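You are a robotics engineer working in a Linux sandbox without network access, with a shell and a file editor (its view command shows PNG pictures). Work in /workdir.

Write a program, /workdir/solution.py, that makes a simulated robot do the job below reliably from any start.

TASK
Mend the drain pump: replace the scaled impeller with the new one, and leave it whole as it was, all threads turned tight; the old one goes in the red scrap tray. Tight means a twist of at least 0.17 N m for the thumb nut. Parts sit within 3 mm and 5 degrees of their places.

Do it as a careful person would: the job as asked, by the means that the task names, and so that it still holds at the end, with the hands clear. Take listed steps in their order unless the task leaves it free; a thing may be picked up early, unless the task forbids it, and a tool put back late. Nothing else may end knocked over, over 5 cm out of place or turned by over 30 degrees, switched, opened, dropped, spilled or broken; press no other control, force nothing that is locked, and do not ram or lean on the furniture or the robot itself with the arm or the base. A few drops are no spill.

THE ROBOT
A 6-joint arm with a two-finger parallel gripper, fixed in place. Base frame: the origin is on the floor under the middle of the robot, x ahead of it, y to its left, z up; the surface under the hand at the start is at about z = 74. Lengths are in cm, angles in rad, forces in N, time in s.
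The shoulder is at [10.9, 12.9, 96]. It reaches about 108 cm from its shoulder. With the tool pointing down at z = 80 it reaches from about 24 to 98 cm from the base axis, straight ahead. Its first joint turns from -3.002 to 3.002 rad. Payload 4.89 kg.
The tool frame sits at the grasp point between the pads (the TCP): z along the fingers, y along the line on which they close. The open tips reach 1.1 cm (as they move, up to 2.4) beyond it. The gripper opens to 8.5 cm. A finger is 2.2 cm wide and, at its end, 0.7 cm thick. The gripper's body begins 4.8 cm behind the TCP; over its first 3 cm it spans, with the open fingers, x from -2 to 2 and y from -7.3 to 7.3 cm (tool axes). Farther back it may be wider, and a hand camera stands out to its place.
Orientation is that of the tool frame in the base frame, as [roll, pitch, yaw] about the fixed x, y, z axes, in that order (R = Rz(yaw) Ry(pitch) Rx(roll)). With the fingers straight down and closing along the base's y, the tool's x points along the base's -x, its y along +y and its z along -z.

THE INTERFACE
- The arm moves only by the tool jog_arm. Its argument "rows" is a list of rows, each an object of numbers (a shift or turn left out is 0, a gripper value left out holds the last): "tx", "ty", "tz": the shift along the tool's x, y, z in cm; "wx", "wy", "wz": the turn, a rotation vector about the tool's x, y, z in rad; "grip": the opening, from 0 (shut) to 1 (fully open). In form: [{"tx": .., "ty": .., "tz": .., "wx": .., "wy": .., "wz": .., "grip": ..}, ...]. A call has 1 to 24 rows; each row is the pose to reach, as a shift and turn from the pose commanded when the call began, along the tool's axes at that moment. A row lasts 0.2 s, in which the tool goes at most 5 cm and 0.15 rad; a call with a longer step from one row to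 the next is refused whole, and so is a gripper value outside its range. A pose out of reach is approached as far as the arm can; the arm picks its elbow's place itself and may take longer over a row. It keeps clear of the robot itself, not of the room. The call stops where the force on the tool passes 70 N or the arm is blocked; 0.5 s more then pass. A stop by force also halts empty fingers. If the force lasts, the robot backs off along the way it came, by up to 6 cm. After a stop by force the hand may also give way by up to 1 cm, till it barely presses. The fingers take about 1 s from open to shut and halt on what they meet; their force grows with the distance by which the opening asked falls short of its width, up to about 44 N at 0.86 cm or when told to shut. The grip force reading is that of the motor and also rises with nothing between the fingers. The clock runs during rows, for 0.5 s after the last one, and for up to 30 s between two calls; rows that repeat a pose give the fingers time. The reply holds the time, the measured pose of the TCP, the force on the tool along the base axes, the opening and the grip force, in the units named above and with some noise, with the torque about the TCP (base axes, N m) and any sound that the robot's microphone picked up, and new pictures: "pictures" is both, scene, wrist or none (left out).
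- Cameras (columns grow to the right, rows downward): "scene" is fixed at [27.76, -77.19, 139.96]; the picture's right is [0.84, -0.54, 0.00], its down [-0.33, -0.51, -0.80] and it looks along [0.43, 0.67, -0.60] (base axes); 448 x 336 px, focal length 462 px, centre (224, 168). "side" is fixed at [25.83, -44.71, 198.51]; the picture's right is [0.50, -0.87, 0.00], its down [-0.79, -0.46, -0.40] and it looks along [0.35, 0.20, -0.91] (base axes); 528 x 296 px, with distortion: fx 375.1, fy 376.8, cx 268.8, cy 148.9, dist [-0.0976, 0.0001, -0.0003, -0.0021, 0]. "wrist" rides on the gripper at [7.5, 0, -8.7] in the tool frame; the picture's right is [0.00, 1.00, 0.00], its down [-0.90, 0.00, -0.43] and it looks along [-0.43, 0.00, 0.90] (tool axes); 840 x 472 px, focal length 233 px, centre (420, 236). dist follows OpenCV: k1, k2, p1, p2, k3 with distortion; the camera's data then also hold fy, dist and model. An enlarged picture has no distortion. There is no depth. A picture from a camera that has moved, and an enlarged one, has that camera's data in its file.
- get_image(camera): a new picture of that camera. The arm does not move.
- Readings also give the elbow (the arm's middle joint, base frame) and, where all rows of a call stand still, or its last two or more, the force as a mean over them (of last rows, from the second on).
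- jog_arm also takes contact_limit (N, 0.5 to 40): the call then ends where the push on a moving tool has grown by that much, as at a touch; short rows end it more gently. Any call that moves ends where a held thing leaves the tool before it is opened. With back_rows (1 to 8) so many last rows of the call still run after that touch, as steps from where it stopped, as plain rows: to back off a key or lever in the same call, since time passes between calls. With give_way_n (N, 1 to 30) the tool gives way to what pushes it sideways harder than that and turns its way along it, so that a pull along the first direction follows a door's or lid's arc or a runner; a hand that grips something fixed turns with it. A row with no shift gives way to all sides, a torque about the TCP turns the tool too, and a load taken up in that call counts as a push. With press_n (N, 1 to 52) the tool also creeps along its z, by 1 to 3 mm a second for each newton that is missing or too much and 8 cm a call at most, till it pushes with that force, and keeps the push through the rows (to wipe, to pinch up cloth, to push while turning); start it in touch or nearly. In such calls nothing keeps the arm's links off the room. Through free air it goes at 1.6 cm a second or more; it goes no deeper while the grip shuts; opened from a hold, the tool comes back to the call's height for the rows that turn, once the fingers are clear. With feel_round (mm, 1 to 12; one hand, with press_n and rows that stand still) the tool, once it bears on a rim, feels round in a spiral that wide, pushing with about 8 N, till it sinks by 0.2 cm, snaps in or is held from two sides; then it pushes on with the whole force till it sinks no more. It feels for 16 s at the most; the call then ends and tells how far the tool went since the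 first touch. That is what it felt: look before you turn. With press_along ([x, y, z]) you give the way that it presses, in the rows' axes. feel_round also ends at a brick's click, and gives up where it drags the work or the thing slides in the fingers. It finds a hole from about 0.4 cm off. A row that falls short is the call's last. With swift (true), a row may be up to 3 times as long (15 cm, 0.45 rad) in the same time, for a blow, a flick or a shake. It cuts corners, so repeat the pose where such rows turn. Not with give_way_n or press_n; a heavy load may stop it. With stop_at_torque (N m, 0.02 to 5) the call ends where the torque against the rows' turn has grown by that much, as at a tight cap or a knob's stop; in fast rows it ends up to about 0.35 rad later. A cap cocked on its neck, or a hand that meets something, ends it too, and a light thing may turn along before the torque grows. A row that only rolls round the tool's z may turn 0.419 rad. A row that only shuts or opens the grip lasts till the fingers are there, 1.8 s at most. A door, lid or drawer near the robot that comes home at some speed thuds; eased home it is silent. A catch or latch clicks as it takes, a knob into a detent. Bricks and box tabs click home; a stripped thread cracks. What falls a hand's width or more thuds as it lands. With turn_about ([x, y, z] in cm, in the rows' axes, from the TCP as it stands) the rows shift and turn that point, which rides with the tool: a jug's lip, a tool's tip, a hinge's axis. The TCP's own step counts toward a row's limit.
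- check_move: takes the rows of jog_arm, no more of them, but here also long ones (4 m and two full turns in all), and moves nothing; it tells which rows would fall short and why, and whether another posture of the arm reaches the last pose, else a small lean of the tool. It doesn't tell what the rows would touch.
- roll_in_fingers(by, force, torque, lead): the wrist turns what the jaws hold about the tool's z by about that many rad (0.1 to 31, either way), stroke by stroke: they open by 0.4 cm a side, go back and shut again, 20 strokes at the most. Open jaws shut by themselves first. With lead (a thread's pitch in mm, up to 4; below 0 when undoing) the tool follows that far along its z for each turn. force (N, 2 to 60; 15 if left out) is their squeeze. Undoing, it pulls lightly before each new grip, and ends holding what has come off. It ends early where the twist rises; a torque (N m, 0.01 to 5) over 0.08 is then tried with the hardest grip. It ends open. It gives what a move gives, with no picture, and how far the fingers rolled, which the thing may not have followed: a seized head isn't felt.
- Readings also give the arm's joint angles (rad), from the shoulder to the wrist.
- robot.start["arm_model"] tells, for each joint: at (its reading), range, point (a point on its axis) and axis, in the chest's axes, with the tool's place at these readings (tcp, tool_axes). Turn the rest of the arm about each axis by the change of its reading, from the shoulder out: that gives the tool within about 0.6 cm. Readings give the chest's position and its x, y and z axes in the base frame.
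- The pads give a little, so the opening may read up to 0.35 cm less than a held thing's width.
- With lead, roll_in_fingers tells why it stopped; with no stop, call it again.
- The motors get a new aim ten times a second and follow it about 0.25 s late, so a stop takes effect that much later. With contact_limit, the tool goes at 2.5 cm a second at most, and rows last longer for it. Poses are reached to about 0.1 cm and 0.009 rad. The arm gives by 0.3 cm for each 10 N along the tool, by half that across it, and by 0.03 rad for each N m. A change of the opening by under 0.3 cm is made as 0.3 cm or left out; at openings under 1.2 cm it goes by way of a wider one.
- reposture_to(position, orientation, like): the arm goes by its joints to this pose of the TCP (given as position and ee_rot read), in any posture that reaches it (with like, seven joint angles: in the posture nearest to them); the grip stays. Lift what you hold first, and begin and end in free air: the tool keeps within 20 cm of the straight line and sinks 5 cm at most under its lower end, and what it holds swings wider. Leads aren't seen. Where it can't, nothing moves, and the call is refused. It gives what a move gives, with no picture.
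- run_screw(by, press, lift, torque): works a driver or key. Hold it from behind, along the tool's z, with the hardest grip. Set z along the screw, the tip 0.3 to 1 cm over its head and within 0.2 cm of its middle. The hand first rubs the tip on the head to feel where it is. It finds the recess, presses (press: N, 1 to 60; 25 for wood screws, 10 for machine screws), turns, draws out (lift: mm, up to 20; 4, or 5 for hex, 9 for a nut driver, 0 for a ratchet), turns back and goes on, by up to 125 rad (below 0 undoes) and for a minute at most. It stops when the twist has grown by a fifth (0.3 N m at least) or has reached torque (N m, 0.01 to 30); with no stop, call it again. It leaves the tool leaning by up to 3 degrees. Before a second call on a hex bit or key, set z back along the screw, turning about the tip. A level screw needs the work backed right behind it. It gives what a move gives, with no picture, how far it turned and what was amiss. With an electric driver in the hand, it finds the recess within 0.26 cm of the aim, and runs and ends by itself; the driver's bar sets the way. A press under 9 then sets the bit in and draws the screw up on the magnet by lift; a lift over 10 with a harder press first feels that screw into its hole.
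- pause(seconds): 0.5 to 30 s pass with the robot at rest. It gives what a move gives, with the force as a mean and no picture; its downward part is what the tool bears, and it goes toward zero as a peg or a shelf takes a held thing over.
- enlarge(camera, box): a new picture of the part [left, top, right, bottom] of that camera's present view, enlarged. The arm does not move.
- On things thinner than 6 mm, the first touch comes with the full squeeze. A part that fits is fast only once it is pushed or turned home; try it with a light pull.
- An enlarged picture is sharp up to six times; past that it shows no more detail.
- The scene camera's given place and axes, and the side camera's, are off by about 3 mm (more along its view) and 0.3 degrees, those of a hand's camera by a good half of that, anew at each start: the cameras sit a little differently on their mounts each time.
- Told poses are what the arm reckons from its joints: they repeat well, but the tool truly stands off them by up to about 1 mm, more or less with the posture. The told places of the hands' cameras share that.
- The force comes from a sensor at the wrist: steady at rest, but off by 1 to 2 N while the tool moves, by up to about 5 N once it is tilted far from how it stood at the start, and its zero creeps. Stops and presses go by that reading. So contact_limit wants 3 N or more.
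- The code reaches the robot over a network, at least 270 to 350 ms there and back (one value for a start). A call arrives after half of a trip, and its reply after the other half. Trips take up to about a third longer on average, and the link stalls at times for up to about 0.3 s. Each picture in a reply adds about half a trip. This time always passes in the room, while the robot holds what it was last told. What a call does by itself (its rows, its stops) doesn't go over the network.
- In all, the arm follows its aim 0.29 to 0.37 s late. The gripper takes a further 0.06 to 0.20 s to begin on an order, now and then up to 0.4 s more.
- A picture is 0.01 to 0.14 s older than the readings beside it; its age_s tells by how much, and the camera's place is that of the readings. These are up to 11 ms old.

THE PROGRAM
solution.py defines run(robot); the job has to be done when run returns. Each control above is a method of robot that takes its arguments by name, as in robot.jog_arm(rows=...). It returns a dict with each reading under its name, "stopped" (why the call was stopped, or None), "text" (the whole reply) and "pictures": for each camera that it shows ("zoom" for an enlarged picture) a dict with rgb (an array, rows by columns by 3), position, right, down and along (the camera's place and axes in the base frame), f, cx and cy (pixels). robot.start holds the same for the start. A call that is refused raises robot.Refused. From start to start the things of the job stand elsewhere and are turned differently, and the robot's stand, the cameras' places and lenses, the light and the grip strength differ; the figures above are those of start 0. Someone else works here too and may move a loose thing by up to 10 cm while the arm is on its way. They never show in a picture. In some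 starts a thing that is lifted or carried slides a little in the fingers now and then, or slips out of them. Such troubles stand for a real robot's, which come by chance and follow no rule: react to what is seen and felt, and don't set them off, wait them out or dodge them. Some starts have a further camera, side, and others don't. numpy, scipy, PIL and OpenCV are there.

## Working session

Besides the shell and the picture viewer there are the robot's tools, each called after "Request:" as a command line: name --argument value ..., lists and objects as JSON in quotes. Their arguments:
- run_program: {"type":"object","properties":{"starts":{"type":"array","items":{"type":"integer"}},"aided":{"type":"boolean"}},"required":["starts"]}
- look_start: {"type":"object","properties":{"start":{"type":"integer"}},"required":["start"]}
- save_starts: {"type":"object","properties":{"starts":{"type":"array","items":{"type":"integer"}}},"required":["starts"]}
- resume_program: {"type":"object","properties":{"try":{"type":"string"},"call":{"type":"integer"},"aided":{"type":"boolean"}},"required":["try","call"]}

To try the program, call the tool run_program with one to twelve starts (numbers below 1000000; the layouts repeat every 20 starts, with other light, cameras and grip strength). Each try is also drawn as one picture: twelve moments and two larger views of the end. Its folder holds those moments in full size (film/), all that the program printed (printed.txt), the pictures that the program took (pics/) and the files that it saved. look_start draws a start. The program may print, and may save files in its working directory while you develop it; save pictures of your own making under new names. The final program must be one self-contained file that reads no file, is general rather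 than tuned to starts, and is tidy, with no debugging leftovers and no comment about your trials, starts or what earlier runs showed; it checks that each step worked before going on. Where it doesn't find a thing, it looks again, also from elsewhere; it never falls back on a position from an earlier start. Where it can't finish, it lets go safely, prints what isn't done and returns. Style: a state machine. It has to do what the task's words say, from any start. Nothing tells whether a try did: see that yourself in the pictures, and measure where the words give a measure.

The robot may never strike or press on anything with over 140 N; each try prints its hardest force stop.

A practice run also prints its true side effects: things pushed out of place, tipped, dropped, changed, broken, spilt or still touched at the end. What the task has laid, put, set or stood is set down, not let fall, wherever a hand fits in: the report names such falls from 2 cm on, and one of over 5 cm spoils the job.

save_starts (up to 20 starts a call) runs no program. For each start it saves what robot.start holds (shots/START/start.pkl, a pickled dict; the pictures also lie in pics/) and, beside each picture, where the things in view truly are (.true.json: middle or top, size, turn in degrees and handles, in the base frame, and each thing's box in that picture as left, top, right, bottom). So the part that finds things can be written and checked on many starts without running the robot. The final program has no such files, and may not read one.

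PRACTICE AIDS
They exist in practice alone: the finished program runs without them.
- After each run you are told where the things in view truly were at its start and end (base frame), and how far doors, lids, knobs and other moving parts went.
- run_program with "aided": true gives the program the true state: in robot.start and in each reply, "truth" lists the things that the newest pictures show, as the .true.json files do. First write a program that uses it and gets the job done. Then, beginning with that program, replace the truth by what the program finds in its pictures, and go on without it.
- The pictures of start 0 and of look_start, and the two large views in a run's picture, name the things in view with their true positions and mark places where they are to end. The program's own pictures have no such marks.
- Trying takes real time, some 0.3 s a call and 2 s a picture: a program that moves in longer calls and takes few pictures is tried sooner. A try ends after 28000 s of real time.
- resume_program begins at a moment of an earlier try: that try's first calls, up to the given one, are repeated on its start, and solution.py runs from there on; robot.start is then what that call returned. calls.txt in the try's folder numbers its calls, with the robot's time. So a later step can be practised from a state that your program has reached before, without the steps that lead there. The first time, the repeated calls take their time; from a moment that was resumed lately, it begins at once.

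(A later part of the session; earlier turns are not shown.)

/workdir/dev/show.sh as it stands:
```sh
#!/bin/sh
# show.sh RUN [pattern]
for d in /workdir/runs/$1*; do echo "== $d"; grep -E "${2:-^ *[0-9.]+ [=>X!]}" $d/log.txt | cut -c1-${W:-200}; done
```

Request:
run_program --starts '[100,105,106,107,109,111,114,115,116,117,118,119]' --aided true

```text
start 100: the program ran to its end; ended at 1200 s after 587 calls; force stops 0; side effects: none; picture: runs/028_start100/film.png
truly, at the start (base frame, cm): new impeller middle [74.8, -41.7, 75.2], turned 56.0 degrees; pump housing middle [66.1, -29.0, 83.0], turned -90.0 degrees; thumb nut middle [67.3, -23.8, 82.8], turned -90.0 degrees; thumb nut middle [67.3, -34.2, 82.8], turned -90.0 degrees; scrap tray top [68.3, -12.0, 74.4], turned -90.0 degrees; red scrap tray middle [68.3, -12.0, 75.5], turned -90.0 degrees
truly, at the end (base frame, cm): new impeller middle [67.3, -28.9, 81.5], turned 91.0 degrees; pump housing middle [66.2, -29.0, 83.0], turned -90.0 degrees; thumb nut middle [67.3, -23.8, 82.8], turned -1.0 degrees; thumb nut middle [67.3, -34.2, 82.8], turned 5.0 degrees; scaled impeller middle [68.2, -12.1, 75.6], turned -91.0 degrees; scrap tray top [68.3, -12.0, 74.4], turned -90.0 degrees; red scrap tray middle [68.3, -12.0, 75.5], turned -90.0 degrees; drain pump leaflet middle [93.9, -22.0, 87.3], turned -96.0 degrees; rubber diaphragm middle [65.9, -59.2, 75.1], turned 90.0 degrees; rubber diaphragm middle [70.5, -59.2, 75.1], turned 90.0 degrees; rubber diaphragm middle [61.3, -59.2, 75.1], turned 90.0 degrees; flow limiter middle [75.8, -59.2, 75.6], turned 90.0 degrees; brass hose union middle [81.0, -59.2, 77.2], turned 90.0 degrees; grey seal tray middle [70.8, -62.2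, 74.7], turned -90.0 degrees; steel plunger middle [68.3, -65.8, 76.1], turned 90.0 degrees; steel plunger middle [63.3, -65.8, 76.1], turned 90.0 degrees
lift off the housing: the move was stopped: test drop
put the housing back: the housing is not where it was
The pump is mended.
real 1271

start 105: the program ran to its end; ended at 1209 s after 645 calls; force stops 1, the hardest at 70 N; side effects: none; picture: runs/028_start105/film.png
truly, at the start (base frame, cm): new impeller middle [57.9, -49.0, 75.2], turned -163.0 degrees; pump housing middle [66.1, -39.0, 83.0], turned -90.0 degrees; thumb nut middle [67.3, -33.8, 82.8], turned -90.0 degrees; thumb nut middle [67.3, -44.2, 82.8], turned -90.0 degrees; scrap tray top [62.6, -25.2, 74.4], turned 177.0 degrees; red scrap tray middle [62.6, -25.2, 75.5], turned 177.0 degrees
truly, at the end (base frame, cm): new impeller middle [67.3, -39.0, 81.5], turned 179.0 degrees; pump housing middle [66.1, -38.9, 83.0], turned -90.0 degrees; thumb nut middle [67.3, -33.8, 82.8], turned 11.0 degrees; thumb nut middle [67.3, -44.2, 82.8], turned 53.0 degrees; scaled impeller middle [62.8, -25.2, 75.6], turned -1.0 degrees; scrap tray top [62.6, -25.2, 74.4], turned 177.0 degrees; red scrap tray middle [62.6, -25.2, 75.5], turned 177.0 degrees; drain pump leaflet middle [90.9, -30.5, 87.3], turned -76.0 degrees; rubber diaphragm middle [65.9, -69.2, 75.1], turned 90.0 degrees; rubber diaphragm middle [70.5, -69.2, 75.1], turned 90.0 degrees; rubber diaphragm middle [61.3, -69.2, 75.1], turned 90.0 degrees; flow limiter middle [75.8, -69.2, 75.6], turned 90.0 degrees; brass hose union middle [81.0, -69.2, 77.2], turned 90.0 degrees; grey seal tray middle [70.8, -72.2, 74.7], turned -90.0 degrees; steel plunger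 middle [68.3, -75.8, 76.1], turned 90.0 degrees; steel plunger middle [63.3, -75.8, 76.1], turned 90.0 degrees
put the scaled impeller in the scrap tray: the move was stopped: test drop
The pump is mended.
real 1257

start 106: the program ran to its end; ended at 1882 s after 1164 calls; force stops 0; side effects: none; picture: runs/028_start106/film.png
truly, at the start (base frame, cm): new impeller middle [39.0, -27.9, 75.2], turned 159.0 degrees; pump housing middle [56.1, -19.0, 83.0], turned -90.0 degrees; thumb nut middle [57.3, -13.8, 82.8], turned -90.0 degrees; thumb nut middle [57.3, -24.2, 82.8], turned -90.0 degrees; scaled impeller middle [57.3, -19.0, 81.5], turned -90.0 degrees; scrap tray top [53.5, -5.9, 74.4], turned 9.0 degrees; red scrap tray middle [53.5, -5.9, 75.5], turned 9.0 degrees; rubber diaphragm middle [51.3, -49.2, 75.1], turned 90.0 degrees
truly, at the end (base frame, cm): new impeller middle [57.3, -19.0, 81.5], turned 180.0 degrees; pump housing middle [56.1, -19.0, 83.0], turned -90.0 degrees; thumb nut middle [57.3, -13.8, 82.8], turned -6.0 degrees; thumb nut middle [57.3, -24.2, 82.8], turned 8.0 degrees; scaled impeller middle [53.6, -6.1, 75.6], turned 0.0 degrees; scrap tray top [53.5, -5.9, 74.4], turned 9.0 degrees; red scrap tray middle [53.5, -5.9, 75.5], turned 9.0 degrees; drain pump leaflet middle [84.2, -19.8, 87.3], turned -84.0 degrees; rubber diaphragm middle [55.9, -49.2, 75.1], turned 90.0 degrees; rubber diaphragm middle [60.5, -49.2, 75.1], turned 90.0 degrees; rubber diaphragm middle [51.3, -49.2, 75.1], turned 90.0 degrees; flow limiter middle [65.8, -49.2, 75.6], turned 90.0 degrees; brass hose union middle [71.0, -49.2, 77.2], turned 90.0 degrees; grey seal tray middle [60.8, -52.2, 74.7], turned -90.0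 degrees; steel plunger middle [58.3, -55.8, 76.1], turned 90.0 degrees; steel plunger middle [53.3, -55.8, 76.1], turned 90.0 degrees
put the scaled impeller in the scrap tray: the move was stopped: test drop
put the scaled impeller in the scrap tray: the scaled impeller does not meet the surface where it should
put the housing back: the move was stopped: test drop
The pump is mended.
real 1926

start 107: the program ran to its end; ended at 1893 s after 1001 calls; force stops 0; side effects: none; picture: runs/028_start107/film.png
truly, at the start (base frame, cm): new impeller middle [53.3, -40.7, 75.2], turned -148.0 degrees; pump housing middle [46.0, -61.1, 83.0], turned -180.0 degrees; thumb nut middle [51.2, -62.3, 82.8], turned -180.0 degrees; thumb nut middle [40.8, -62.3, 82.8], turned -180.0 degrees; scrap tray top [63.0, -63.3, 74.4], turned 180.0 degrees
truly, at the end (base frame, cm): new impeller middle [46.0, -62.3, 81.5], turned 179.0 degrees; pump housing middle [46.0, -61.1, 83.0], turned -180.0 degrees; thumb nut middle [51.2, -62.3, 82.8], turned -148.0 degrees; thumb nut middle [40.8, -62.3, 82.8], turned -86.0 degrees; scaled impeller middle [62.8, -63.3, 75.6], turned 1.0 degrees; scrap tray top [63.0, -63.3, 74.4], turned -180.0 degrees; drain pump leaflet middle [55.1, -81.1, 87.3], turned 177.0 degrees; red scrap tray middle [63.0, -63.3, 75.5], turned -180.0 degrees; rubber diaphragm middle [15.8, -60.9, 75.1], turned 0.0 degrees; rubber diaphragm middle [15.8, -65.5, 75.1], turned 0.0 degrees; rubber diaphragm middle [15.8, -56.3, 75.1], turned 0.0 degrees; flow limiter middle [15.8, -70.8, 75.6], turned 0.0 degrees; brass hose union middle [15.8, -76.0, 77.2], turned 0.0 degrees; grey seal tray middle [12.8, -65.8, 74.7], turned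 180.0 degrees; steel plunger middle [9.2, -63.3, 76.1], turned 0.0 degrees; steel plunger middle [9.2, -58.3, 76.1], turned 0.0 degrees
take off the right thumb nut: the move was stopped: stopped in row 14: the held thing left the tool; the commanded pose is now the measured one
put the scaled impeller in the scrap tray: the move was stopped: test drop
put the scaled impeller in the scrap tray: the scaled impeller is not in sight
fit the new impeller: the move was stopped: test drop
screw on the right thumb nut: the move was stopped: test drop
The pump is mended.
real 1816

start 109: the program ran to its end; ended at 1193 s after 617 calls; force stops 0; side effects: none; picture: runs/028_start109/film.png
truly, at the start (base frame, cm): new impeller middle [56.0, 26.8, 75.2], turned -157.0 degrees; pump housing middle [56.1, 41.0, 83.0], turned -90.0 degrees; thumb nut middle [57.3, 46.2, 82.8], turned -90.0 degrees; thumb nut middle [57.3, 35.8, 82.8], turned -90.0 degrees; scaled impeller middle [57.3, 41.0, 81.5], turned -90.0 degrees; scrap tray top [54.9, 55.6, 74.4], turned -127.0 degrees; rubber diaphragm middle [51.3, 10.8, 75.1], turned 90.0 degrees; rubber diaphragm middle [55.9, 10.8, 75.1], turned 90.0 degrees; rubber diaphragm middle [60.5, 10.8, 75.1], turned 90.0 degrees; flow limiter middle [65.8, 10.8, 75.6], turned 90.0 degrees; steel plunger middle [53.3, 4.2, 76.1], turned 90.0 degrees; steel plunger middle [58.3, 4.2, 76.1], turned 90.0 degrees; brass hose union middle [71.0, 10.8, 77.2], turned 90.0 degrees; grey seal tray middle [60.8, 7.8, 74.7], turned -90.0 degrees; steel plunger middle [63.3, 4.2, 76.1], turned 90.0 degrees
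truly, at the end (base frame, cm): new impeller middle [57.3, 41.0, 81.5], turned 179.0 degrees; pump housing middle [56.1, 41.0, 83.0], turned -90.0 degrees; thumb nut middle [57.3, 46.2, 82.8], turned -65.0 degrees; thumb nut middle [57.3, 35.8, 82.8], turned -18.0 degrees; scaled impeller middle [55.0, 55.4, 75.6], turned -90.0 degrees; scrap tray top [54.9, 55.6, 74.4], turned -127.0 degrees; red scrap tray middle [54.9, 55.6, 75.5], turned -127.0 degrees; drain pump leaflet middle [84.1, 46.6, 87.3], turned -96.0 degrees; rubber diaphragm middle [55.9, 10.8, 75.1], turned 90.0 degrees; rubber diaphragm middle [60.5, 10.8, 75.1], turned 90.0 degrees; rubber diaphragm middle [51.3, 10.8, 75.1], turned 90.0 degrees; flow limiter middle [65.8, 10.8, 75.6], turned 90.0 degrees; brass hose union middle [71.0, 10.8, 77.2], turned 90.0 degrees; grey seal tray middle [60.8, 7.8, 74.7], turned -90.0 degrees; steel plunger middle [58.3, 4.2, 76.1], turned 90.0 degrees; steel plunger middle [53.3, 4.2, 76.1], turned 90.0 degrees
take off the right thumb nut: the move was stopped: stopped in row 20: the held thing left the tool; the commanded pose is now the measured one
fit the new impeller: the move was stopped: test drop
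put the housing back: the move was stopped: test drop
The pump is mended.
real 1096

start 111: the program ran to its end; ended at 2188 s after 1135 calls; force stops 0; side effects: none; picture: runs/028_start111/film.png
truly, at the start (base frame, cm): new impeller middle [80.3, 23.5, 75.2], turned 9.0 degrees; pump housing middle [74.3, 12.1, 83.0], turned -45.0 degrees; thumb nut middle [71.5, 16.6, 82.8], turned -45.0 degrees; thumb nut middle [78.8, 9.3, 82.8], turned -45.0 degrees; scaled impeller middle [75.2, 12.9, 81.5], turned -45.0 degrees; scrap tray top [63.9, 25.7, 74.4], turned -45.0 degrees; red scrap tray middle [63.9, 25.7, 75.5], turned -45.0 degrees
truly, at the end (base frame, cm): new impeller middle [75.2, 12.9, 81.5], turned 44.0 degrees; pump housing middle [74.3, 12.1, 83.0], turned -45.0 degrees; thumb nut middle [71.5, 16.6, 82.8], turned 54.0 degrees; thumb nut middle [78.8, 9.3, 82.8], turned -36.0 degrees; scaled impeller middle [63.9, 25.5, 75.6], turned -44.0 degrees; scrap tray top [63.9, 25.7, 74.4], turned -45.0 degrees; red scrap tray middle [63.9, 25.7, 75.5], turned -45.0 degrees; drain pump leaflet middle [86.3, 39.0, 87.3], turned -46.0 degrees; rubber diaphragm middle [95.5, -9.4, 75.1], turned 135.0 degrees; rubber diaphragm middle [98.8, -6.2, 75.1], turned 135.0 degrees; rubber diaphragm middle [92.3, -12.7, 75.1], turned 135.0 degrees; flow limiter middle [102.5, -2.4, 75.6], turned 135.0 degrees; brass hose union middle [106.2, 1.3, 77.2], turned 135.0 degrees; grey seal tray middle [101.1, -8.1, 74.7], turned -45.0 degrees; steel plunger middle [101.9, -12.4, 76.1], turned 135.0 degrees; steel plunger middle [98.4, -15.9, 76.1], turned 135.0 degrees
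take off the right thumb nut: the new impeller is not in sight
take off the right thumb nut: the new impeller is not in sight
take off the right thumb nut: the new impeller is not in sight
take off the right thumb nut: the new impeller is not in sight
take off the right thumb nut: the move was stopped: stopped in row 11: the held thing left the tool; the commanded pose is now the measured one
take off the right thumb nut: the move was stopped: stopped in row 9: the held thing left the tool; the commanded pose is now the measured one
take off the right thumb nut: the thumb nut is not where it was
fit the new impeller: the move was stopped: test drop
put the housing back: the move was stopped: test drop
screw on the left thumb nut: the move was stopped: test drop
The pump is mended.
real 2105

start 114: the program ran to its end; ended at 1573 s after 862 calls; force stops 0; side effects: scrap tray was pushed out of place; picture: runs/028_start114/film.png
truly, at the start (base frame, cm): new impeller middle [58.1, 27.5, 75.2], turned -169.0 degrees; pump housing middle [56.1, 41.0, 83.0], turned -90.0 degrees; thumb nut middle [57.3, 46.2, 82.8], turned -90.0 degrees; thumb nut middle [57.3, 35.8, 82.8], turned -90.0 degrees; scrap tray top [56.0, 54.7, 74.4], turned -170.0 degrees; steel plunger middle [58.3, 4.2, 76.1], turned 90.0 degrees; steel plunger middle [53.3, 4.2, 76.1], turned 90.0 degrees; steel plunger middle [63.3, 4.2, 76.1], turned 90.0 degrees; rubber diaphragm middle [55.9, 10.8, 75.1], turned 90.0 degrees; grey seal tray middle [60.8, 7.8, 74.7], turned -90.0 degrees; rubber diaphragm middle [60.5, 10.8, 75.1], turned 90.0 degrees; rubber diaphragm middle [51.3, 10.8, 75.1], turned 90.0 degrees; flow limiter middle [65.8, 10.8, 75.6], turned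 90.0 degrees; mesh strainer middle [70.3, 4.2, 75.4], turned 90.0 degrees; brass hose union middle [71.0, 10.8, 77.2], turned 90.0 degrees; clamp bar middle [72.1, -15.0, 75.6], turned -90.0 degrees
truly, at the end (base frame, cm): new impeller middle [57.3, 41.0, 81.5], turned -90.0 degrees; pump housing middle [56.1, 41.0, 83.0], turned -90.0 degrees; thumb nut middle [57.3, 46.2, 82.8], turned -8.0 degrees; thumb nut middle [57.3, 35.8, 82.8], turned -58.0 degrees; scaled impeller middle [38.4, 46.5, 75.6], turned -89.0 degrees; scrap tray top [38.3, 46.5, 74.4], turned -179.0 degrees; drain pump leaflet middle [79.7, 53.5, 87.3], turned -80.0 degrees; red scrap tray middle [38.3, 46.5, 75.5], turned -179.0 degrees; rubber diaphragm middle [55.9, 10.8, 75.1], turned 90.0 degrees; rubber diaphragm middle [60.5, 10.8, 75.1], turned 90.0 degrees; rubber diaphragm middle [51.3, 10.8, 75.1], turned 90.0 degrees; flow limiter middle [65.8, 10.8, 75.6], turned 90.0 degrees; brass hose union middle [71.0, 10.8, 77.2], turned 90.0 degrees; grey seal tray middle [60.8, 7.8, 74.7], turned -90.0 degrees; steel plunger middle [58.3, 4.2, 76.1], turned 90.0 degrees; steel plunger middle [53.3, 4.2, 76.1], turned 90.0 degrees
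take off the left thumb nut: the move was stopped: test drop
put the scaled impeller in the scrap tray: the move was stopped: test drop
fit the new impeller: the move was stopped: test drop
The pump is mended.
real 1534

start 115: the program ran to its end; ended at 1851 s after 959 calls; force stops 0; side effects: none; picture: runs/028_start115/film.png
truly, at the start (base frame, cm): new impeller middle [72.1, 32.4, 75.2], turned -62.0 degrees; pump housing middle [56.1, 51.0, 83.0], turned -90.0 degrees; thumb nut middle [57.3, 56.2, 82.8], turned -90.0 degrees; thumb nut middle [57.3, 45.8, 82.8], turned -90.0 degrees; scaled impeller middle [57.3, 51.0, 81.5], turned -90.0 degrees; scrap tray top [53.5, 65.0, 74.4], turned 26.0 degrees; steel plunger middle [53.3, 14.2, 76.1], turned 90.0 degrees; steel plunger middle [58.3, 14.2, 76.1], turned 90.0 degrees; steel plunger middle [63.3, 14.2, 76.1], turned 90.0 degrees; rubber diaphragm middle [51.3, 20.8, 75.1], turned 90.0 degrees; rubber diaphragm middle [55.9, 20.8, 75.1], turned 90.0 degrees; rubber diaphragm middle [60.5, 20.8, 75.1], turned 90.0 degrees; grey seal tray middle [60.8, 17.8, 74.7], turned -90.0 degrees; flow limiter middle [65.8, 20.8, 75.6], turned 90.0 degrees; mesh strainer middle [70.3, 14.2, 75.4], turned 90.0 degrees; brass hose union middle [71.0, 20.8, 77.2], turned 90.0 degrees
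truly, at the end (base frame, cm): new impeller middle [57.3, 51.0, 81.5], turned 89.0 degrees; pump housing middle [56.1, 51.0, 83.0], turned -90.0 degrees; thumb nut middle [57.3, 56.2, 82.8], turned -89.0 degrees; thumb nut middle [57.3, 45.8, 82.8], turned 179.0 degrees; scaled impeller middle [53.5, 64.8, 75.6], turned -90.0 degrees; scrap tray top [53.5, 65.0, 74.4], turned 26.0 degrees; red scrap tray middle [53.5, 65.0, 75.5], turned 26.0 degrees; drain pump leaflet middle [86.0, 59.8, 87.3], turned -96.0 degrees; rubber diaphragm middle [55.9, 20.8, 75.1], turned 90.0 degrees; rubber diaphragm middle [60.5, 20.8, 75.1], turned 90.0 degrees; rubber diaphragm middle [51.3, 20.8, 75.1], turned 90.0 degrees; flow limiter middle [65.8, 20.8, 75.6], turned 90.0 degrees; brass hose union middle [71.0, 20.8, 77.2], turned 90.0 degrees; grey seal tray middle [60.8, 17.8, 74.7], turned -90.0 degrees; steel plunger middle [58.3, 14.2, 76.1], turned 90.0 degrees; steel plunger middle [53.3, 14.2, 76.1], turned 90.0 degrees
take off the left thumb nut: the move was stopped: test drop
fit the new impeller: the move was stopped: test drop
screw on the right thumb nut: the thumb nut is not where it was
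The pump is mended.
real 1685

start 116: the program ran to its end; ended at 1735 s after 876 calls; force stops 0; side effects: none; picture: runs/028_start116/film.png
truly, at the start (base frame, cm): new impeller middle [54.9, -37.3, 75.2], turned -132.0 degrees; pump housing middle [66.1, -34.0, 83.0], turned -90.0 degrees; thumb nut middle [67.3, -28.8, 82.8], turned -90.0 degrees; thumb nut middle [67.3, -39.2, 82.8], turned -90.0 degrees; scrap tray top [68.3, -17.0, 74.4], turned -90.0 degrees
truly, at the end (base frame, cm): new impeller middle [67.3, -34.0, 81.5], turned 179.0 degrees; pump housing middle [66.1, -34.0, 83.0], turned -90.0 degrees; thumb nut middle [67.3, -28.8, 82.8], turned 10.0 degrees; thumb nut middle [67.3, -39.2, 82.8], turned 12.0 degrees; scaled impeller middle [68.4, -17.1, 75.6], turned -90.0 degrees; scrap tray top [68.3, -17.0, 74.4], turned -90.0 degrees; drain pump leaflet middle [88.1, -25.8, 87.3], turned -102.0 degrees; red scrap tray middle [68.3, -17.0, 75.5], turned -90.0 degrees; rubber diaphragm middle [65.9, -64.2, 75.1], turned 90.0 degrees; rubber diaphragm middle [70.5, -64.2, 75.1], turned 90.0 degrees; rubber diaphragm middle [61.3, -64.2, 75.1], turned 90.0 degrees; flow limiter middle [75.8, -64.2, 75.6], turned 90.0 degrees; brass hose union middle [81.0, -64.2, 77.2], turned 90.0 degrees; grey seal tray middle [70.8, -67.2, 74.7], turned -90.0 degrees; steel plunger middle [68.3, -70.8, 76.1], turned 90.0 degrees; steel plunger middle [63.3, -70.8, 76.1], turned 90.0 degrees
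take off the right thumb nut: the move was stopped: test drop
take off the left thumb nut: the move was stopped: test drop
lift off the housing: the move was stopped: test drop
fit the new impeller: the move was stopped: test drop
put the housing back: the move was stopped: test drop
The pump is mended.
real 1755

start 117: the program ran to its end; ended at 1497 s after 723 calls; force stops 0; side effects: none; picture: runs/028_start117/film.png
truly, at the start (base frame, cm): new impeller middle [44.1, -27.1, 75.2], turned -94.0 degrees; pump housing middle [56.1, -29.0, 83.0], turned -90.0 degrees; thumb nut middle [57.3, -23.8, 82.8], turned -90.0 degrees; thumb nut middle [57.3, -34.2, 82.8], turned -90.0 degrees; scaled impeller middle [57.3, -29.0, 81.5], turned -90.0 degrees; scrap tray top [58.3, -12.0, 74.4], turned -90.0 degrees; red scrap tray middle [58.3, -12.0, 75.5], turned -90.0 degrees
truly, at the end (base frame, cm): new impeller middle [57.3, -29.0, 81.5], turned -1.0 degrees; pump housing middle [56.1, -29.0, 83.0], turned -90.0 degrees; thumb nut middle [57.3, -23.8, 82.8], turned -111.0 degrees; thumb nut middle [57.3, -34.2, 82.8], turned 12.0 degrees; scaled impeller middle [58.4, -12.1, 75.6], turned -89.0 degrees; scrap tray top [58.3, -12.0, 74.4], turned -90.0 degrees; drain pump leaflet middle [79.7, -26.0, 87.3], turned -75.0 degrees; red scrap tray middle [58.3, -12.0, 75.5], turned -90.0 degrees; rubber diaphragm middle [55.9, -59.2, 75.1], turned 90.0 degrees; rubber diaphragm middle [60.5, -59.2, 75.1], turned 90.0 degrees; rubber diaphragm middle [51.3, -59.2, 75.1], turned 90.0 degrees; flow limiter middle [65.8, -59.2, 75.6], turned 90.0 degrees; brass hose union middle [71.0, -59.2, 77.2], turned 90.0 degrees; grey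 seal tray middle [60.8, -62.2, 74.7], turned -90.0 degrees; steel plunger middle [58.3, -65.8, 76.1], turned 90.0 degrees; steel plunger middle [53.3, -65.8, 76.1], turned 90.0 degrees
lift off the housing: the move was stopped: test drop
put the housing back: the move was stopped: test drop
put the housing back: the move was stopped: out of reach
screw on the left thumb nut: the move was stopped: test drop
The pump is mended.
real 1544

start 118: the program ran to its end; ended at 1043 s after 554 calls; force stops 0; side effects: none; picture: runs/028_start118/film.png
truly, at the start (base frame, cm): new impeller middle [44.3, -24.2, 75.2], turned 52.0 degrees; pump housing middle [56.1, -29.0, 83.0], turned -90.0 degrees; thumb nut middle [57.3, -23.8, 82.8], turned -90.0 degrees; thumb nut middle [57.3, -34.2, 82.8], turned -90.0 degrees; scaled impeller middle [57.3, -29.0, 81.5], turned -90.0 degrees; scrap tray top [58.3, -12.0, 74.4], turned -90.0 degrees
truly, at the end (base frame, cm): new impeller middle [57.3, -29.0, 81.5], turned 89.0 degrees; pump housing middle [56.1, -29.0, 83.0], turned -90.0 degrees; thumb nut middle [57.3, -23.8, 82.8], turned 9.0 degrees; thumb nut middle [57.3, -34.2, 82.8], turned 10.0 degrees; scaled impeller middle [58.1, -12.1, 75.6], turned -89.0 degrees; scrap tray top [58.3, -12.0, 74.4], turned -90.0 degrees; drain pump leaflet middle [82.1, -30.9, 87.3], turned -92.0 degrees; red scrap tray middle [58.3, -12.0, 75.5], turned -90.0 degrees; rubber diaphragm middle [55.9, -59.2, 75.1], turned 90.0 degrees; rubber diaphragm middle [60.5, -59.2, 75.1], turned 90.0 degrees; rubber diaphragm middle [51.3, -59.2, 75.1], turned 90.0 degrees; flow limiter middle [65.8, -59.2, 75.6], turned 90.0 degrees; brass hose union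 middle [71.0, -59.2, 77.2], turned 90.0 degrees; grey seal tray middle [60.8, -62.2, 74.7], turned -90.0 degrees; steel plunger middle [58.3, -65.8, 76.1], turned 90.0 degrees; steel plunger middle [53.3, -65.8, 76.1], turned 90.0 degrees
put the scaled impeller in the scrap tray: the move was stopped: stopped in row 5: the held thing left the tool; the commanded pose is now the measured one
fit the new impeller: the move was stopped: test drop
The pump is mended.
real 974

start 119: the program ran to its end; ended at 1657 s after 893 calls; force stops 0; side effects: none; picture: runs/028_start119/film.png
truly, at the start (base frame, cm): new impeller middle [32.1, 83.3, 75.2], turned -42.0 degrees; pump housing middle [17.8, 75.7, 83.0], turned -45.0 degrees; thumb nut middle [14.9, 80.3, 82.8], turned -45.0 degrees; thumb nut middle [22.3, 72.9, 82.8], turned -45.0 degrees; scaled impeller middle [18.6, 76.6, 81.5], turned -45.0 degrees; scrap tray top [9.3, 86.8, 74.4], turned 24.0 degrees
truly, at the end (base frame, cm): new impeller middle [18.6, 76.6, 81.5], turned -45.0 degrees; pump housing middle [17.8, 75.8, 83.0], turned -45.0 degrees; thumb nut middle [14.9, 80.3, 82.8], turned -108.0 degrees; thumb nut middle [22.3, 72.9, 82.8], turned -106.0 degrees; scaled impeller middle [9.2, 86.9, 75.6], turned -45.0 degrees; scrap tray top [9.3, 86.8, 74.4], turned 24.0 degrees; red scrap tray middle [9.3, 86.8, 75.5], turned 24.0 degrees; drain pump leaflet middle [40.7, 96.3, 87.3], turned -46.0 degrees; rubber diaphragm middle [39.0, 54.2, 75.1], turned 135.0 degrees; rubber diaphragm middle [42.2, 57.5, 75.1], turned 135.0 degrees; rubber diaphragm middle [35.7, 51.0, 75.1], turned 135.0 degrees; flow limiter middle [46.0, 61.2, 75.6], turned 135.0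 degrees; brass hose union middle [49.6, 64.9, 77.2], turned 135.0 degrees; grey seal tray middle [44.5, 55.6, 74.7], turned -45.0 degrees; steel plunger middle [45.3, 51.3, 76.1], turned 135.0 degrees; steel plunger middle [41.8, 47.7, 76.1], turned 135.0 degrees
take off the left thumb nut: the move was stopped: test drop
lift off the housing: the move was stopped: test drop
screw on the right thumb nut: the move was stopped: stopped in row 11: the held thing left the tool; the commanded pose is now the measured one
screw on the left thumb nut: the thumb nut is not where it was
screw on the left thumb nut: the move was stopped: stopped in row 7: the held thing left the tool; the commanded pose is now the measured one
screw on the left thumb nut: the move was stopped: stopped in row 13: the held thing left the tool; the commanded pose is now the measured one
The pump is mended.
real 1530
```

```bash
cd /workdir; W=230 dev/show.sh 028_start114 | grep -vE "height_on|stop_at_torque" | head -90
```

```text
== /workdir/runs/028_start114
   0.0 > find_pump [] #1
  21.5 = measure_pump #17 True q=0.79 pump=[57.38 40.95 80.  ] 0.1 mount=[-0.02  0.06 -0.03] err=[ 0.08 -0.06  0.03] dyaw=0.1 tilt=0.0/0
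  21.5 > remove_nut [-1] #17
  49.5 = find_pose #36 new impeller clue=[  0.8 -13.5   1.1] q=0.79 at=[  0.8 -13.5   1.1] err=[ 0.08 -0.05 -0.01] dyaw=-0.2 tilt=0.3/0 15s
  49.5 = take_stock #36 still=[0.59, 0.56, 0.58] tray=[-1.2 13.6  0.4] [[0.1, -0.1, 0.0]]
 154.2 = look_in_hand #74 thumb nut q=0.91 slid=[ 0.12 -0.04 -0.04] [ 0.2 -1.6  0. ] err=[ 0.04 -0.04 -0.03] dyaw=0.0 tilt=1.8/2
 159.6 = lower #77 [-12.  -9.  -0.] 0.03
 163.0 = recognise #80 thumb nut q=0.87 at=[-12.   -9.    2.2] err=[ 0.07 -0.09  0.  ] dyaw=0.0 tilt=0.0/0
 163.0 > remove_nut [1] #80
 176.3 = take_stock #90 still=[0.64, 0.65, 0.58, 0.64] tray=[-1.3 13.6  0.4] [[0.1, -0.1, 0.0]]
 275.1 ! TEST DROP thumb nut at [-5.2  6.8 10.4]
 275.1 X remove_nut: the move was stopped: test drop q=0.9 s=[0.64, 0.6, 0.54]
 275.1 > let_go [] #128
 278.9 > remove_nut [1] #130
 312.4 = find_pose #155 thumb nut clue=[-5.   9.   3.3] q=0.22 at=[-4.7  7.2  2.1] err=[-6.27 -3.85  0.96] dyaw=0.0 tilt=19.2/81 18s
 337.3 = find_pose #165 thumb nut clue=[-0.8  4.8  8.7] q=0.31 at=[0.  4.7 6.7] err=[-1.51 -6.32  5.64] dyaw=0.0 tilt=54.6/81 22s
 360.9 = find_pose #174 thumb nut clue=[0.  5.2 8.8] q=0.30 at=[0.1 5.9 7. ] err=[-1.45 -5.16  5.89] dyaw=0.0 tilt=16.8/81 36s
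 385.9 = find_pose #183 thumb nut clue=[ 2.8 12.   2.7] q=0.62 at=[ 1.6 11.   1. ] err=[ 0.11 -0.07 -0.07] dyaw=0.0 tilt=82.0/81 20s
 385.9 = take_stock #183 still=[0.66, 0.66, 0.64] tray=[-1.4 15.3  0.4] [[-0.0, -0.5, 0.0]]
 385.9 = best_grip #187 thumb nut rank=1.0 w=2.48 open=3.9 clear=False lean=7 slope=0.00 land=17
 407.3 = recognise #189 thumb nut q=0.57 at=[ 1.7 11.   1. ] err=[ 0.14 -0.02 -0.07] dyaw=0.0 tilt=82.0/81
 426.6 = best_grip #204 thumb nut rank=1.0 w=2.48 open=3.9 clear=True lean=29 slope=-0.00 land=0
 426.6 = righting_pose #204 at=[-18.   -0.    1.1] tilt=82 lean=7
 436.2 = look_in_hand #208 thumb nut q=0.68 slid=[ 0.02 -0.21  0.  ] [ 0.4 -0.5 -0.3] err=[ 0.14 -0.09 -0.1 ] dyaw=0.0 tilt=81.5/81
 441.4 = lower #211 [-20.2   0.    0.8] -0.04
 474.7 = find_pose #232 thumb nut clue=[-18.    0.    1.1] q=0.64 at=[-18.1   0.    1.1] err=[-0.   -0.05  0.03] dyaw=0.0 tilt=83.7/81 18s
 474.7 = take_stock #232 still=[0.66, 0.65, 0.62] tray=[-19.    5.4   0.4] [[-0.0, -0.2, 0.0]]
 474.7 = best_grip #240 thumb nut rank=1.6 w=4.4 open=5.8 clear=False lean=10 slope=0.11 land=82
 504.8 = recognise #243 thumb nut q=0.56 at=[-18.1   0.2   1.1] err=[0.02 0.12 0.03] dyaw=0.0 tilt=83.7/81
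 520.6 = best_grip #256 thumb nut rank=1.0 w=2.48 open=3.9 clear=True lean=39 slope=0.00 land=0
 520.6 = righting_pose #256 at=[-19.7  -6.    1.1] tilt=84 lean=10
 527.0 = look_in_hand #260 thumb nut q=0.64 slid=[ 0.35 -0.31 -0.03] [-0.4 -3.3  0.2] err=[ 0.12 -0.07 -0.16] dyaw=0.0 tilt=80.7/82
 535.7 = lower #266 [-19.8  -8.2   0.8] -0.16
 568.5 = find_pose #287 thumb nut clue=[-19.8  -6.    1.1] q=0.65 at=[-19.8  -6.1   1. ] err=[ 0.06 -0.01 -0.1 ] dyaw=0.0 tilt=80.9/81 25s
 568.5 = take_stock #287 still=[0.67, 0.66, 0.64] tray=[-19.    5.7   0.4] [[0.1, 0.1, 0.0]]
 568.5 = best_grip #288 thumb nut rank=1.0 w=2.48 open=3.9 clear=True lean=43 slope=0.00 land=0
 583.7 = recognise #290 thumb nut q=0.76 at=[-19.8  -6.1   1. ] err=[ 0.09 -0.01 -0.1 ] dyaw=0.0 tilt=80.9/81
 599.0 = righting_pose #302 at=[-19.7  -5.8   2.2] tilt=0 lean=38
 606.9 = look_in_hand #306 thumb nut q=0.77 slid=[-0.02 -0.02  0.  ] [0.7 0.  0.3] err=[ 0.11  0.01 -0.08] dyaw=0.0 tilt=1.3/1
 612.1 = lower #309 [-19.7  -5.7  -0.1] -0.01
 615.5 = recognise #312 thumb nut q=0.83 at=[-19.7  -5.7   2.2] err=[ 0.09 -0.06 -0.05] dyaw=0.0 tilt=0.0/0
 629.7 = take_stock #322 still=[0.66, 0.62, 0.63, 0.65] tray=[-18.9   5.7   0.4] [[0.2, 0.1, 0.0]]
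 629.7 = best_grip #323 thumb nut rank=0.0 w=2.48 open=3.9 clear=True lean=0 slope=0.00 land=0
 635.2 = recognise #325 thumb nut q=0.88 at=[-19.7  -5.7   2.2] err=[ 0.09 -0.08 -0.05] dyaw=0.0 tilt=0.0/0
 657.8 = look_in_hand #340 thumb nut q=0.91 slid=[ 0.03 -0.02  0.05] [ 1.3 -0.3 -0.3] err=[ 0.12 -0.04  0.01] dyaw=0.0 tilt=1.2/1
 666.4 = lower #346 [-10.   12.3  -0. ] 0.02
 669.7 = recognise #349 thumb nut q=0.92 at=[-10.   12.3   2.2] err=[ 0.11 -0.04  0.  ] dyaw=0.0 tilt=0.0/0
 669.7 > remove_housing [] #349
 682.6 = take_stock #359 still=[0.67, 0.64, 0.63, 0.66] tray=[-19.    5.7   0.4] [[0.1, 0.1, 0.0]]
 682.6 = best_grip #360 housing rank=0.0 w=3.0 open=4.4 clear=True lean=0 slope=0.00 land=0
 687.8 = recognise #362 housing q=0.77 at=[-0.  0.  9.] err=[ 0.06 -0.05  0.03] dyaw=0.1 tilt=0.0/0
 711.3 = look_in_hand #377 housing q=0.77 slid=[-0.08  0.01 -0.09] [ 0.2  0.4 -0.2] err=[ 0.12 -0.04 -0.11] dyaw=0.1 tilt=0.2/0
 720.3 = lower #383 [-20.5  -6.3  -0. ] -0.05
 723.5 = recognise #386 housing q=0.76 at=[-20.6  -6.3   3. ] err=[ 0.02 -0.09  0.03] dyaw=-0.0 tilt=0.0/0
 723.5 > scrap_old [] #386
 736.2 = take_stock #396 still=[0.71, 0.64, 0.63, 0.66, 0.62] tray=[-19.    5.5   0.4] [[0.1, -0.1, 0.0]]
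 736.2 = best_grip #397 scaled impeller rank=0.0 w=1.4 open=2.8 clear=True lean=0 slope=0.00 land=0
 741.6 = recognise #399 scaled impeller q=0.76 at=[-0.  -0.   7.4] err=[ 0.06 -0.05  0.  ] dyaw=0.9 tilt=0.0/0
 763.6 ! TEST DROP scaled impeller at [-15.4   4.5   8.8]
 763.6 X scrap_old: the move was stopped: test drop q=0.76 s=[0.62, 0.59, 0.5]
 763.6 > let_go [] #413
 767.1 > scrap_old [] #415
 794.8 = find_pose #434 scaled impeller clue=[-11.6   3.6   0.9] q=0.75 at=[-10.5   3.7   1.3] err=[ 0.08 -0.11 -0.05] dyaw=-0.2 tilt=146.3/145 23s
 794.8 = take_stock #434 still=[0.71, 0.63, 0.66, 0.65] tray=[-18.9   5.7   0.4] [[0.2, 0.1, 0.0]]
 794.8 = best_grip #437 scaled impeller rank=1.1 w=4.44 open=5.8 clear=True lean=26 slope=-0.00 land=71
 808.5 = recognise #439 scaled impeller q=0.74 at=[-10.5   3.6   1.3] err=[ 0.08 -0.13 -0.05] dyaw=-0.9 tilt=146.3/145
 824.2 = best_grip #452 scaled impeller rank=1.6 w=4.44 open=5.8 clear=True lean=49 slope=0.00 land=39
 824.2 = righting_pose #452 at=[-14.7 -17.    1.3] tilt=146 lean=26
 832.8 = look_in_hand #456 scaled impeller q=0.82 slid=[ 0.02 -0.07  0.18] [ 0.5  0.7 -0.7] err=[ 0.11 -0.09 -0.17] dyaw=0.4 tilt=146.9/145
 841.4 = lower #462 [-15.4 -17.    2.2] -0.12
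 873.4 = find_pose #483 scaled impeller clue=[-14.7 -17.    1.3] q=0.72 at=[-14.8 -17.8   1.2] err=[ 0.12 -0.1  -0.12] dyaw=-3.0 tilt=134.3/133 16s
 873.4 = take_stock #483 still=[0.72, 0.65, 0.67, 0.64] tray=[-18.9   5.7   0.4] [[0.2, 0.1, 0.0]]
 873.4 = best_grip #485 scaled impeller rank=1.6 w=4.44 open=5.8 clear=True lean=54 slope=0.21 land=38
 888.3 = recognise #487 scaled impeller q=0.57 at=[-14.8 -17.8   1.2] err=[ 0.16 -0.09 -0.12] dyaw=-2.5 tilt=134.3/133
 900.8 = righting_pose #496 at=[-14.7 -17.    2.1] tilt=38 lean=45
 907.8 = look_in_hand #500 scaled impeller q=0.64 slid=[-0.07  0.02 -0.25] [-1.3  0.5 -0.9] err=[-0.16  0.01 -0.03] dyaw=1.2 tilt=38.1/37
 916.5 = lower #506 [-15.5 -17.    1.3] 0.12
 950.0 = find_pose #527 scaled impeller clue=[-15.8 -18.    1.5] q=0.75 at=[-14.7 -17.3   1.1] err=[ 0.1  -0.08 -0.06] dyaw=0.4 tilt=0.6/0 18s
 950.0 = take_stock #527 still=[0.71, 0.65, 0.65, 0.65] tray=[-18.9   5.7   0.4] [[0.2, 0.1, 0.0]]
 950.0 = best_grip #528 scaled impeller rank=0.0 w=1.4 open=2.8 clear=True lean=0 slope=0.00 land=0
 962.0 = recognise #530 scaled impeller q=0.78 at=[-14.7 -17.3   1.1] err=[ 0.1  -0.08  0.  ] dyaw=0.7 tilt=0.0/0
 987.0 = look_in_hand #547 scaled impeller q=0.76 slid=[ 0.01 -0.05 -0.03] [-0.3 -0.4 -1.1] err=[ 0.04 -0.    0.02] dyaw=-1.0 tilt=0.2/0
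 995.8 = lower #553 [-18.9   5.7   0.4] 0.44
 999.2 = recognise #556 scaled impeller q=0.72 at=[-18.9   5.6   1.5] err=[ 0.11 -0.02  0.  ] dyaw=0.1 tilt=0.0/0
 999.2 > fit_new [] #556
1012.2 = take_stock #566 still=[0.71, 0.61, 0.66, 0.67, 0.65] tray=[-18.9   5.7   0.4] [[0.2, 0.1, 0.0]]
1012.2 = best_grip #567 new impeller rank=0.0 w=1.4 open=2.8 clear=True lean=0 slope=0.00 land=0
1017.6 = recognise #569 new impeller q=0.76 at=[  0.8 -13.5   1.1] err=[ 0.09 -0.04  0.  ] dyaw=0.5 tilt=0.0/0
1036.7 = look_in_hand #582 new impeller q=0.7 slid=[-0.   -0.04  0.02] [ 0.2 -0.2 -0. ] err=[ 0.03 -0.03  0.02] dyaw=1.1 tilt=0.1/0
```

View /workdir/runs/028_start114/film.png

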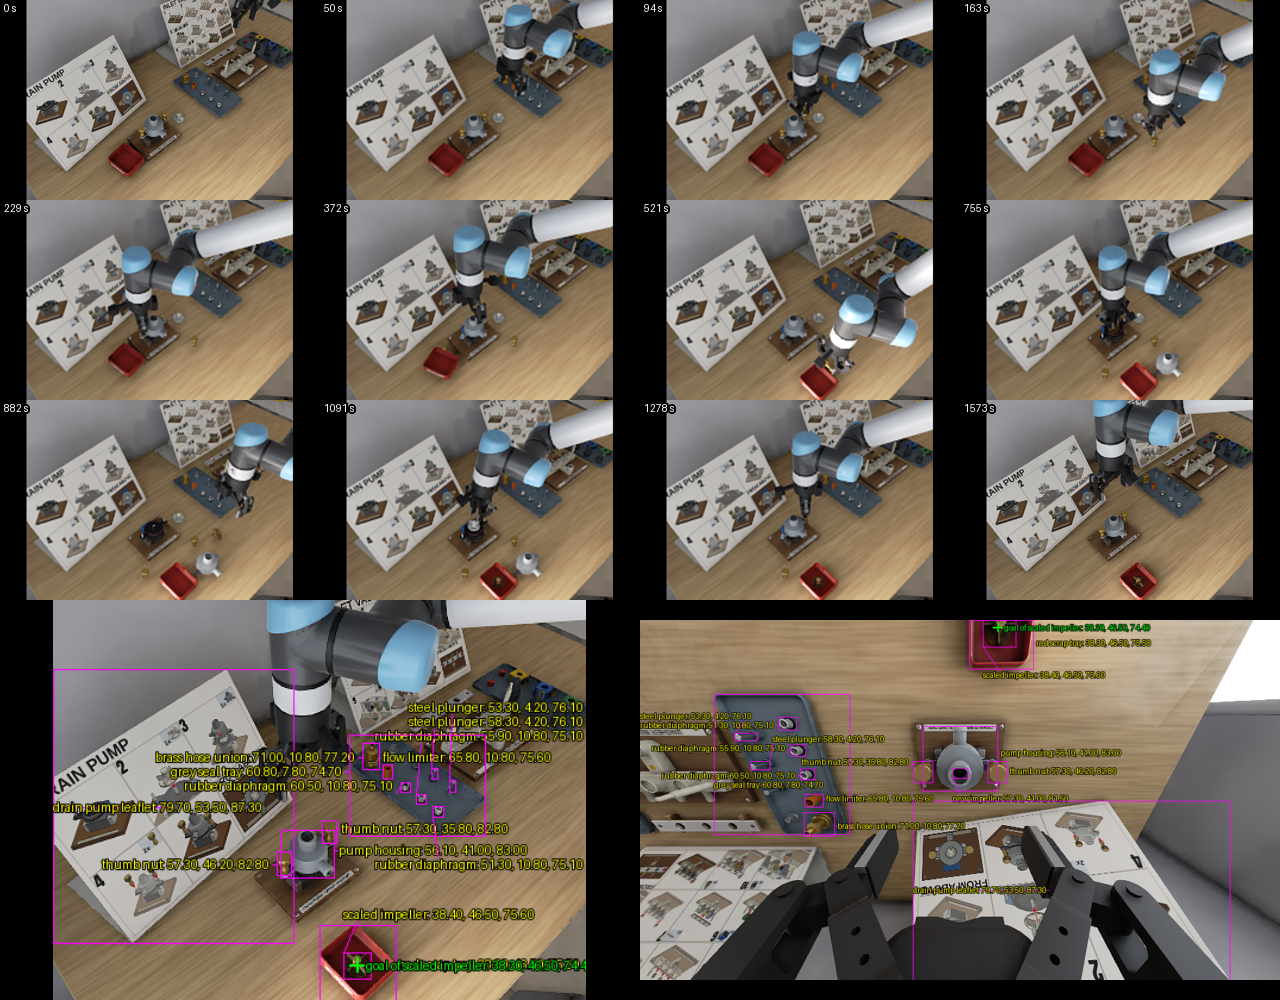

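```bash
cd /workdir; grep -nE "#(18[4-9]|19[0-9]|20[0-9]|21[0-4]) " runs/028_start114/log.txt | cut -c1-210; ls runs/028_start114/pics | grep png | awk -F_ '$1>=195 && $1<=245' | tr '\n' ' '; cat /tmp/v1.py
```

```text
146: 385.9   #184 check would fall short: row 4 (row 4: joint 3 at its end (1 is at the shoulder); short by 0.4 cm and 0.035 rad; another posture of the arm reaches the last 
147: 385.9   #185 check would fall short: row 4 (row 4: joint 3 at its end (1 is at the shoulder); short by 0.4 cm and 0.035 rad; another posture of the arm reaches the last 
148: 385.9 = best_grip #187 thumb nut rank=1.0 w=2.48 open=3.9 clear=False lean=7 slope=0.00 land=17
149: 407.3   #188 jog_ 14  p=[61.23, 52.82, 82.19] q6=0.239 F=[0.0, 0.2, 0.5] Tz=0.03 o=3.88 
150: 407.3 = recognise #189 thumb nut q=0.57 at=[ 1.7 11.   1. ] err=[ 0.14 -0.02 -0.07] dyaw=0.0 tilt=82.0/81
151: 408.8   #190 jog_ 1  p=[61.06, 52.77, 80.71] q6=0.241 F=[-0.1, -0.3, 0.4] Tz=0.03 o=3.88 
152: 409.9   #191 jog_ 1  p=[61.14, 52.71, 80.64] q6=0.239 F=[0.0, 0.2, 0.2] Tz=0.04 o=3.88 
153: 411.0   #192 jog_ 1  p=[61.01, 52.7, 80.65] q6=0.237 F=[0.1, 0.1, 0.6] Tz=0.02 o=3.88 
154: 412.1   #193 jog_ 1  p=[61.06, 52.61, 80.63] q6=0.239 F=[0.2, 0.3, 0.2] Tz=0.02 o=3.88 
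155: 414.4   #194 jog_ 7 {'contact_limit': 8} p=[60.65, 52.6, 77.16] q6=0.243 F=[-0.3, -0.3, 0.9] Tz=0.04 o=3.88 
156: 415.5   #195 jog_ 1  p=[60.66, 52.61, 77.19] q6=0.241 F=[0.0, -0.03, 0.93] Tz=0.04 o=3.88 
157: 416.6   #196 jog_ 1  p=[60.66, 52.6, 77.19] q6=0.241 F=[0.3, 0.2, 1.1] Tz=0.04 o=3.88 
158: 417.7   #197 jog_ 1  p=[60.72, 52.52, 77.19] q6=0.241 F=[0.0, 0.0, 0.8] Tz=0.03 o=3.88 
159: 418.8   #198 jog_ 1  p=[60.64, 52.58, 77.15] q6=0.243 F=[0.0, 0.1, 0.5] Tz=0.02 o=3.88 
160: 424.7   #199 jog_ 1  p=[60.65, 52.57, 77.17] q6=0.237 F=[-0.28, -0.05, 0.96] Tz=0.03 o=2.76 
161: 426.6   #200 jog_ 5  p=[60.63, 52.59, 79.64] q6=0.239 F=[-0.2, 0.0, -1.5] Tz=0.01 o=2.76 
162: 426.6 = best_grip #204 thumb nut rank=1.0 w=2.48 open=3.9 clear=True lean=29 slope=-0.00 land=0
163: 426.6 = righting_pose #204 at=[-18.   -0.    1.1] tilt=82 lean=7
164: 429.6   #205 jog_ 2  p=[60.62, 52.56, 82.24] q6=0.239 F=[-0.3, 0.1, -1.6] Tz=0.01 o=2.76 
165: 435.1   #206 jog_ 23  p=[41.04, 40.91, 80.21] q6=0.571 F=[0.0, 0.3, -1.1] Tz=0.02 o=2.76 
166: 436.2   #207 jog_ 1  p=[41.06, 40.91, 79.55] q6=0.571 F=[-0.1, 0.2, -0.1] Tz=0.05 o=2.76 
167: 436.2 = look_in_hand #208 thumb nut q=0.68 slid=[ 0.02 -0.21  0.  ] [ 0.4 -0.5 -0.3] err=[ 0.14 -0.09 -0.1 ] dyaw=0.0 tilt=81.5/81
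168: 437.9   #209 jog_ 1  p=[41.11, 41.13, 78.29] q6=0.562 F=[-0.2, 0.2, -0.5] Tz=0.03 o=2.76 
169: 439.0   #210 jog_ 1  p=[41.11, 41.14, 78.03] q6=0.564 F=[-0.1, -0.2, -0.7] Tz=0.03 o=2.76 
170: 441.4   #211 jog_ 11 {'contact_limit': 4} p=[41.12, 41.14, 77.19] q6=0.564 F=[-0.3, -0.1, 0.5] Tz=0.03 o=2.76 stopped in row 8: the force on the tool changed by as much as was asked; the commanded pose now
171: 441.4 = lower #211 [-20.2   0.    0.8] -0.04
172: 442.9   #212 jog_ 1  p=[41.13, 41.14, 77.19] q6=0.564 F=[-0.4, -0.05, 0.69] Tz=0.03 o=3.69 
173: 445.0   #213 jog_ 6  p=[41.75, 41.04, 82.17] q6=0.555 F=[-0.1, -0.1, 0.0] Tz=0.01 o=3.69 
195_zoom.png 198_zoom.png 202_zoom.png 205_zoom.png 208_zoom.png 212_zoom.png 215_zoom.png 218_zoom.png 225_zoom.png 245_zoom.png import sys; sys.path.insert(0,'/workdir/dev')
from lib import *
ims=[cv2.cvtColor(cv2.imread('/workdir/runs/'+n+'.png'),cv2.COLOR_BGR2RGB) for n in sys.argv[2:]]
sheet(ims,'/tmp/a.png',int(sys.argv[1]),1400//int(sys.argv[1]))
```

```bash
cd /workdir; python3 /tmp/v1.py 3 028_start114/pics/212_zoom 028_start114/pics/215_zoom 028_start114/pics/218_zoom 028_start114/pics/225_zoom 028_start114/pics/245_zoom
```

```text
(no output)
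```

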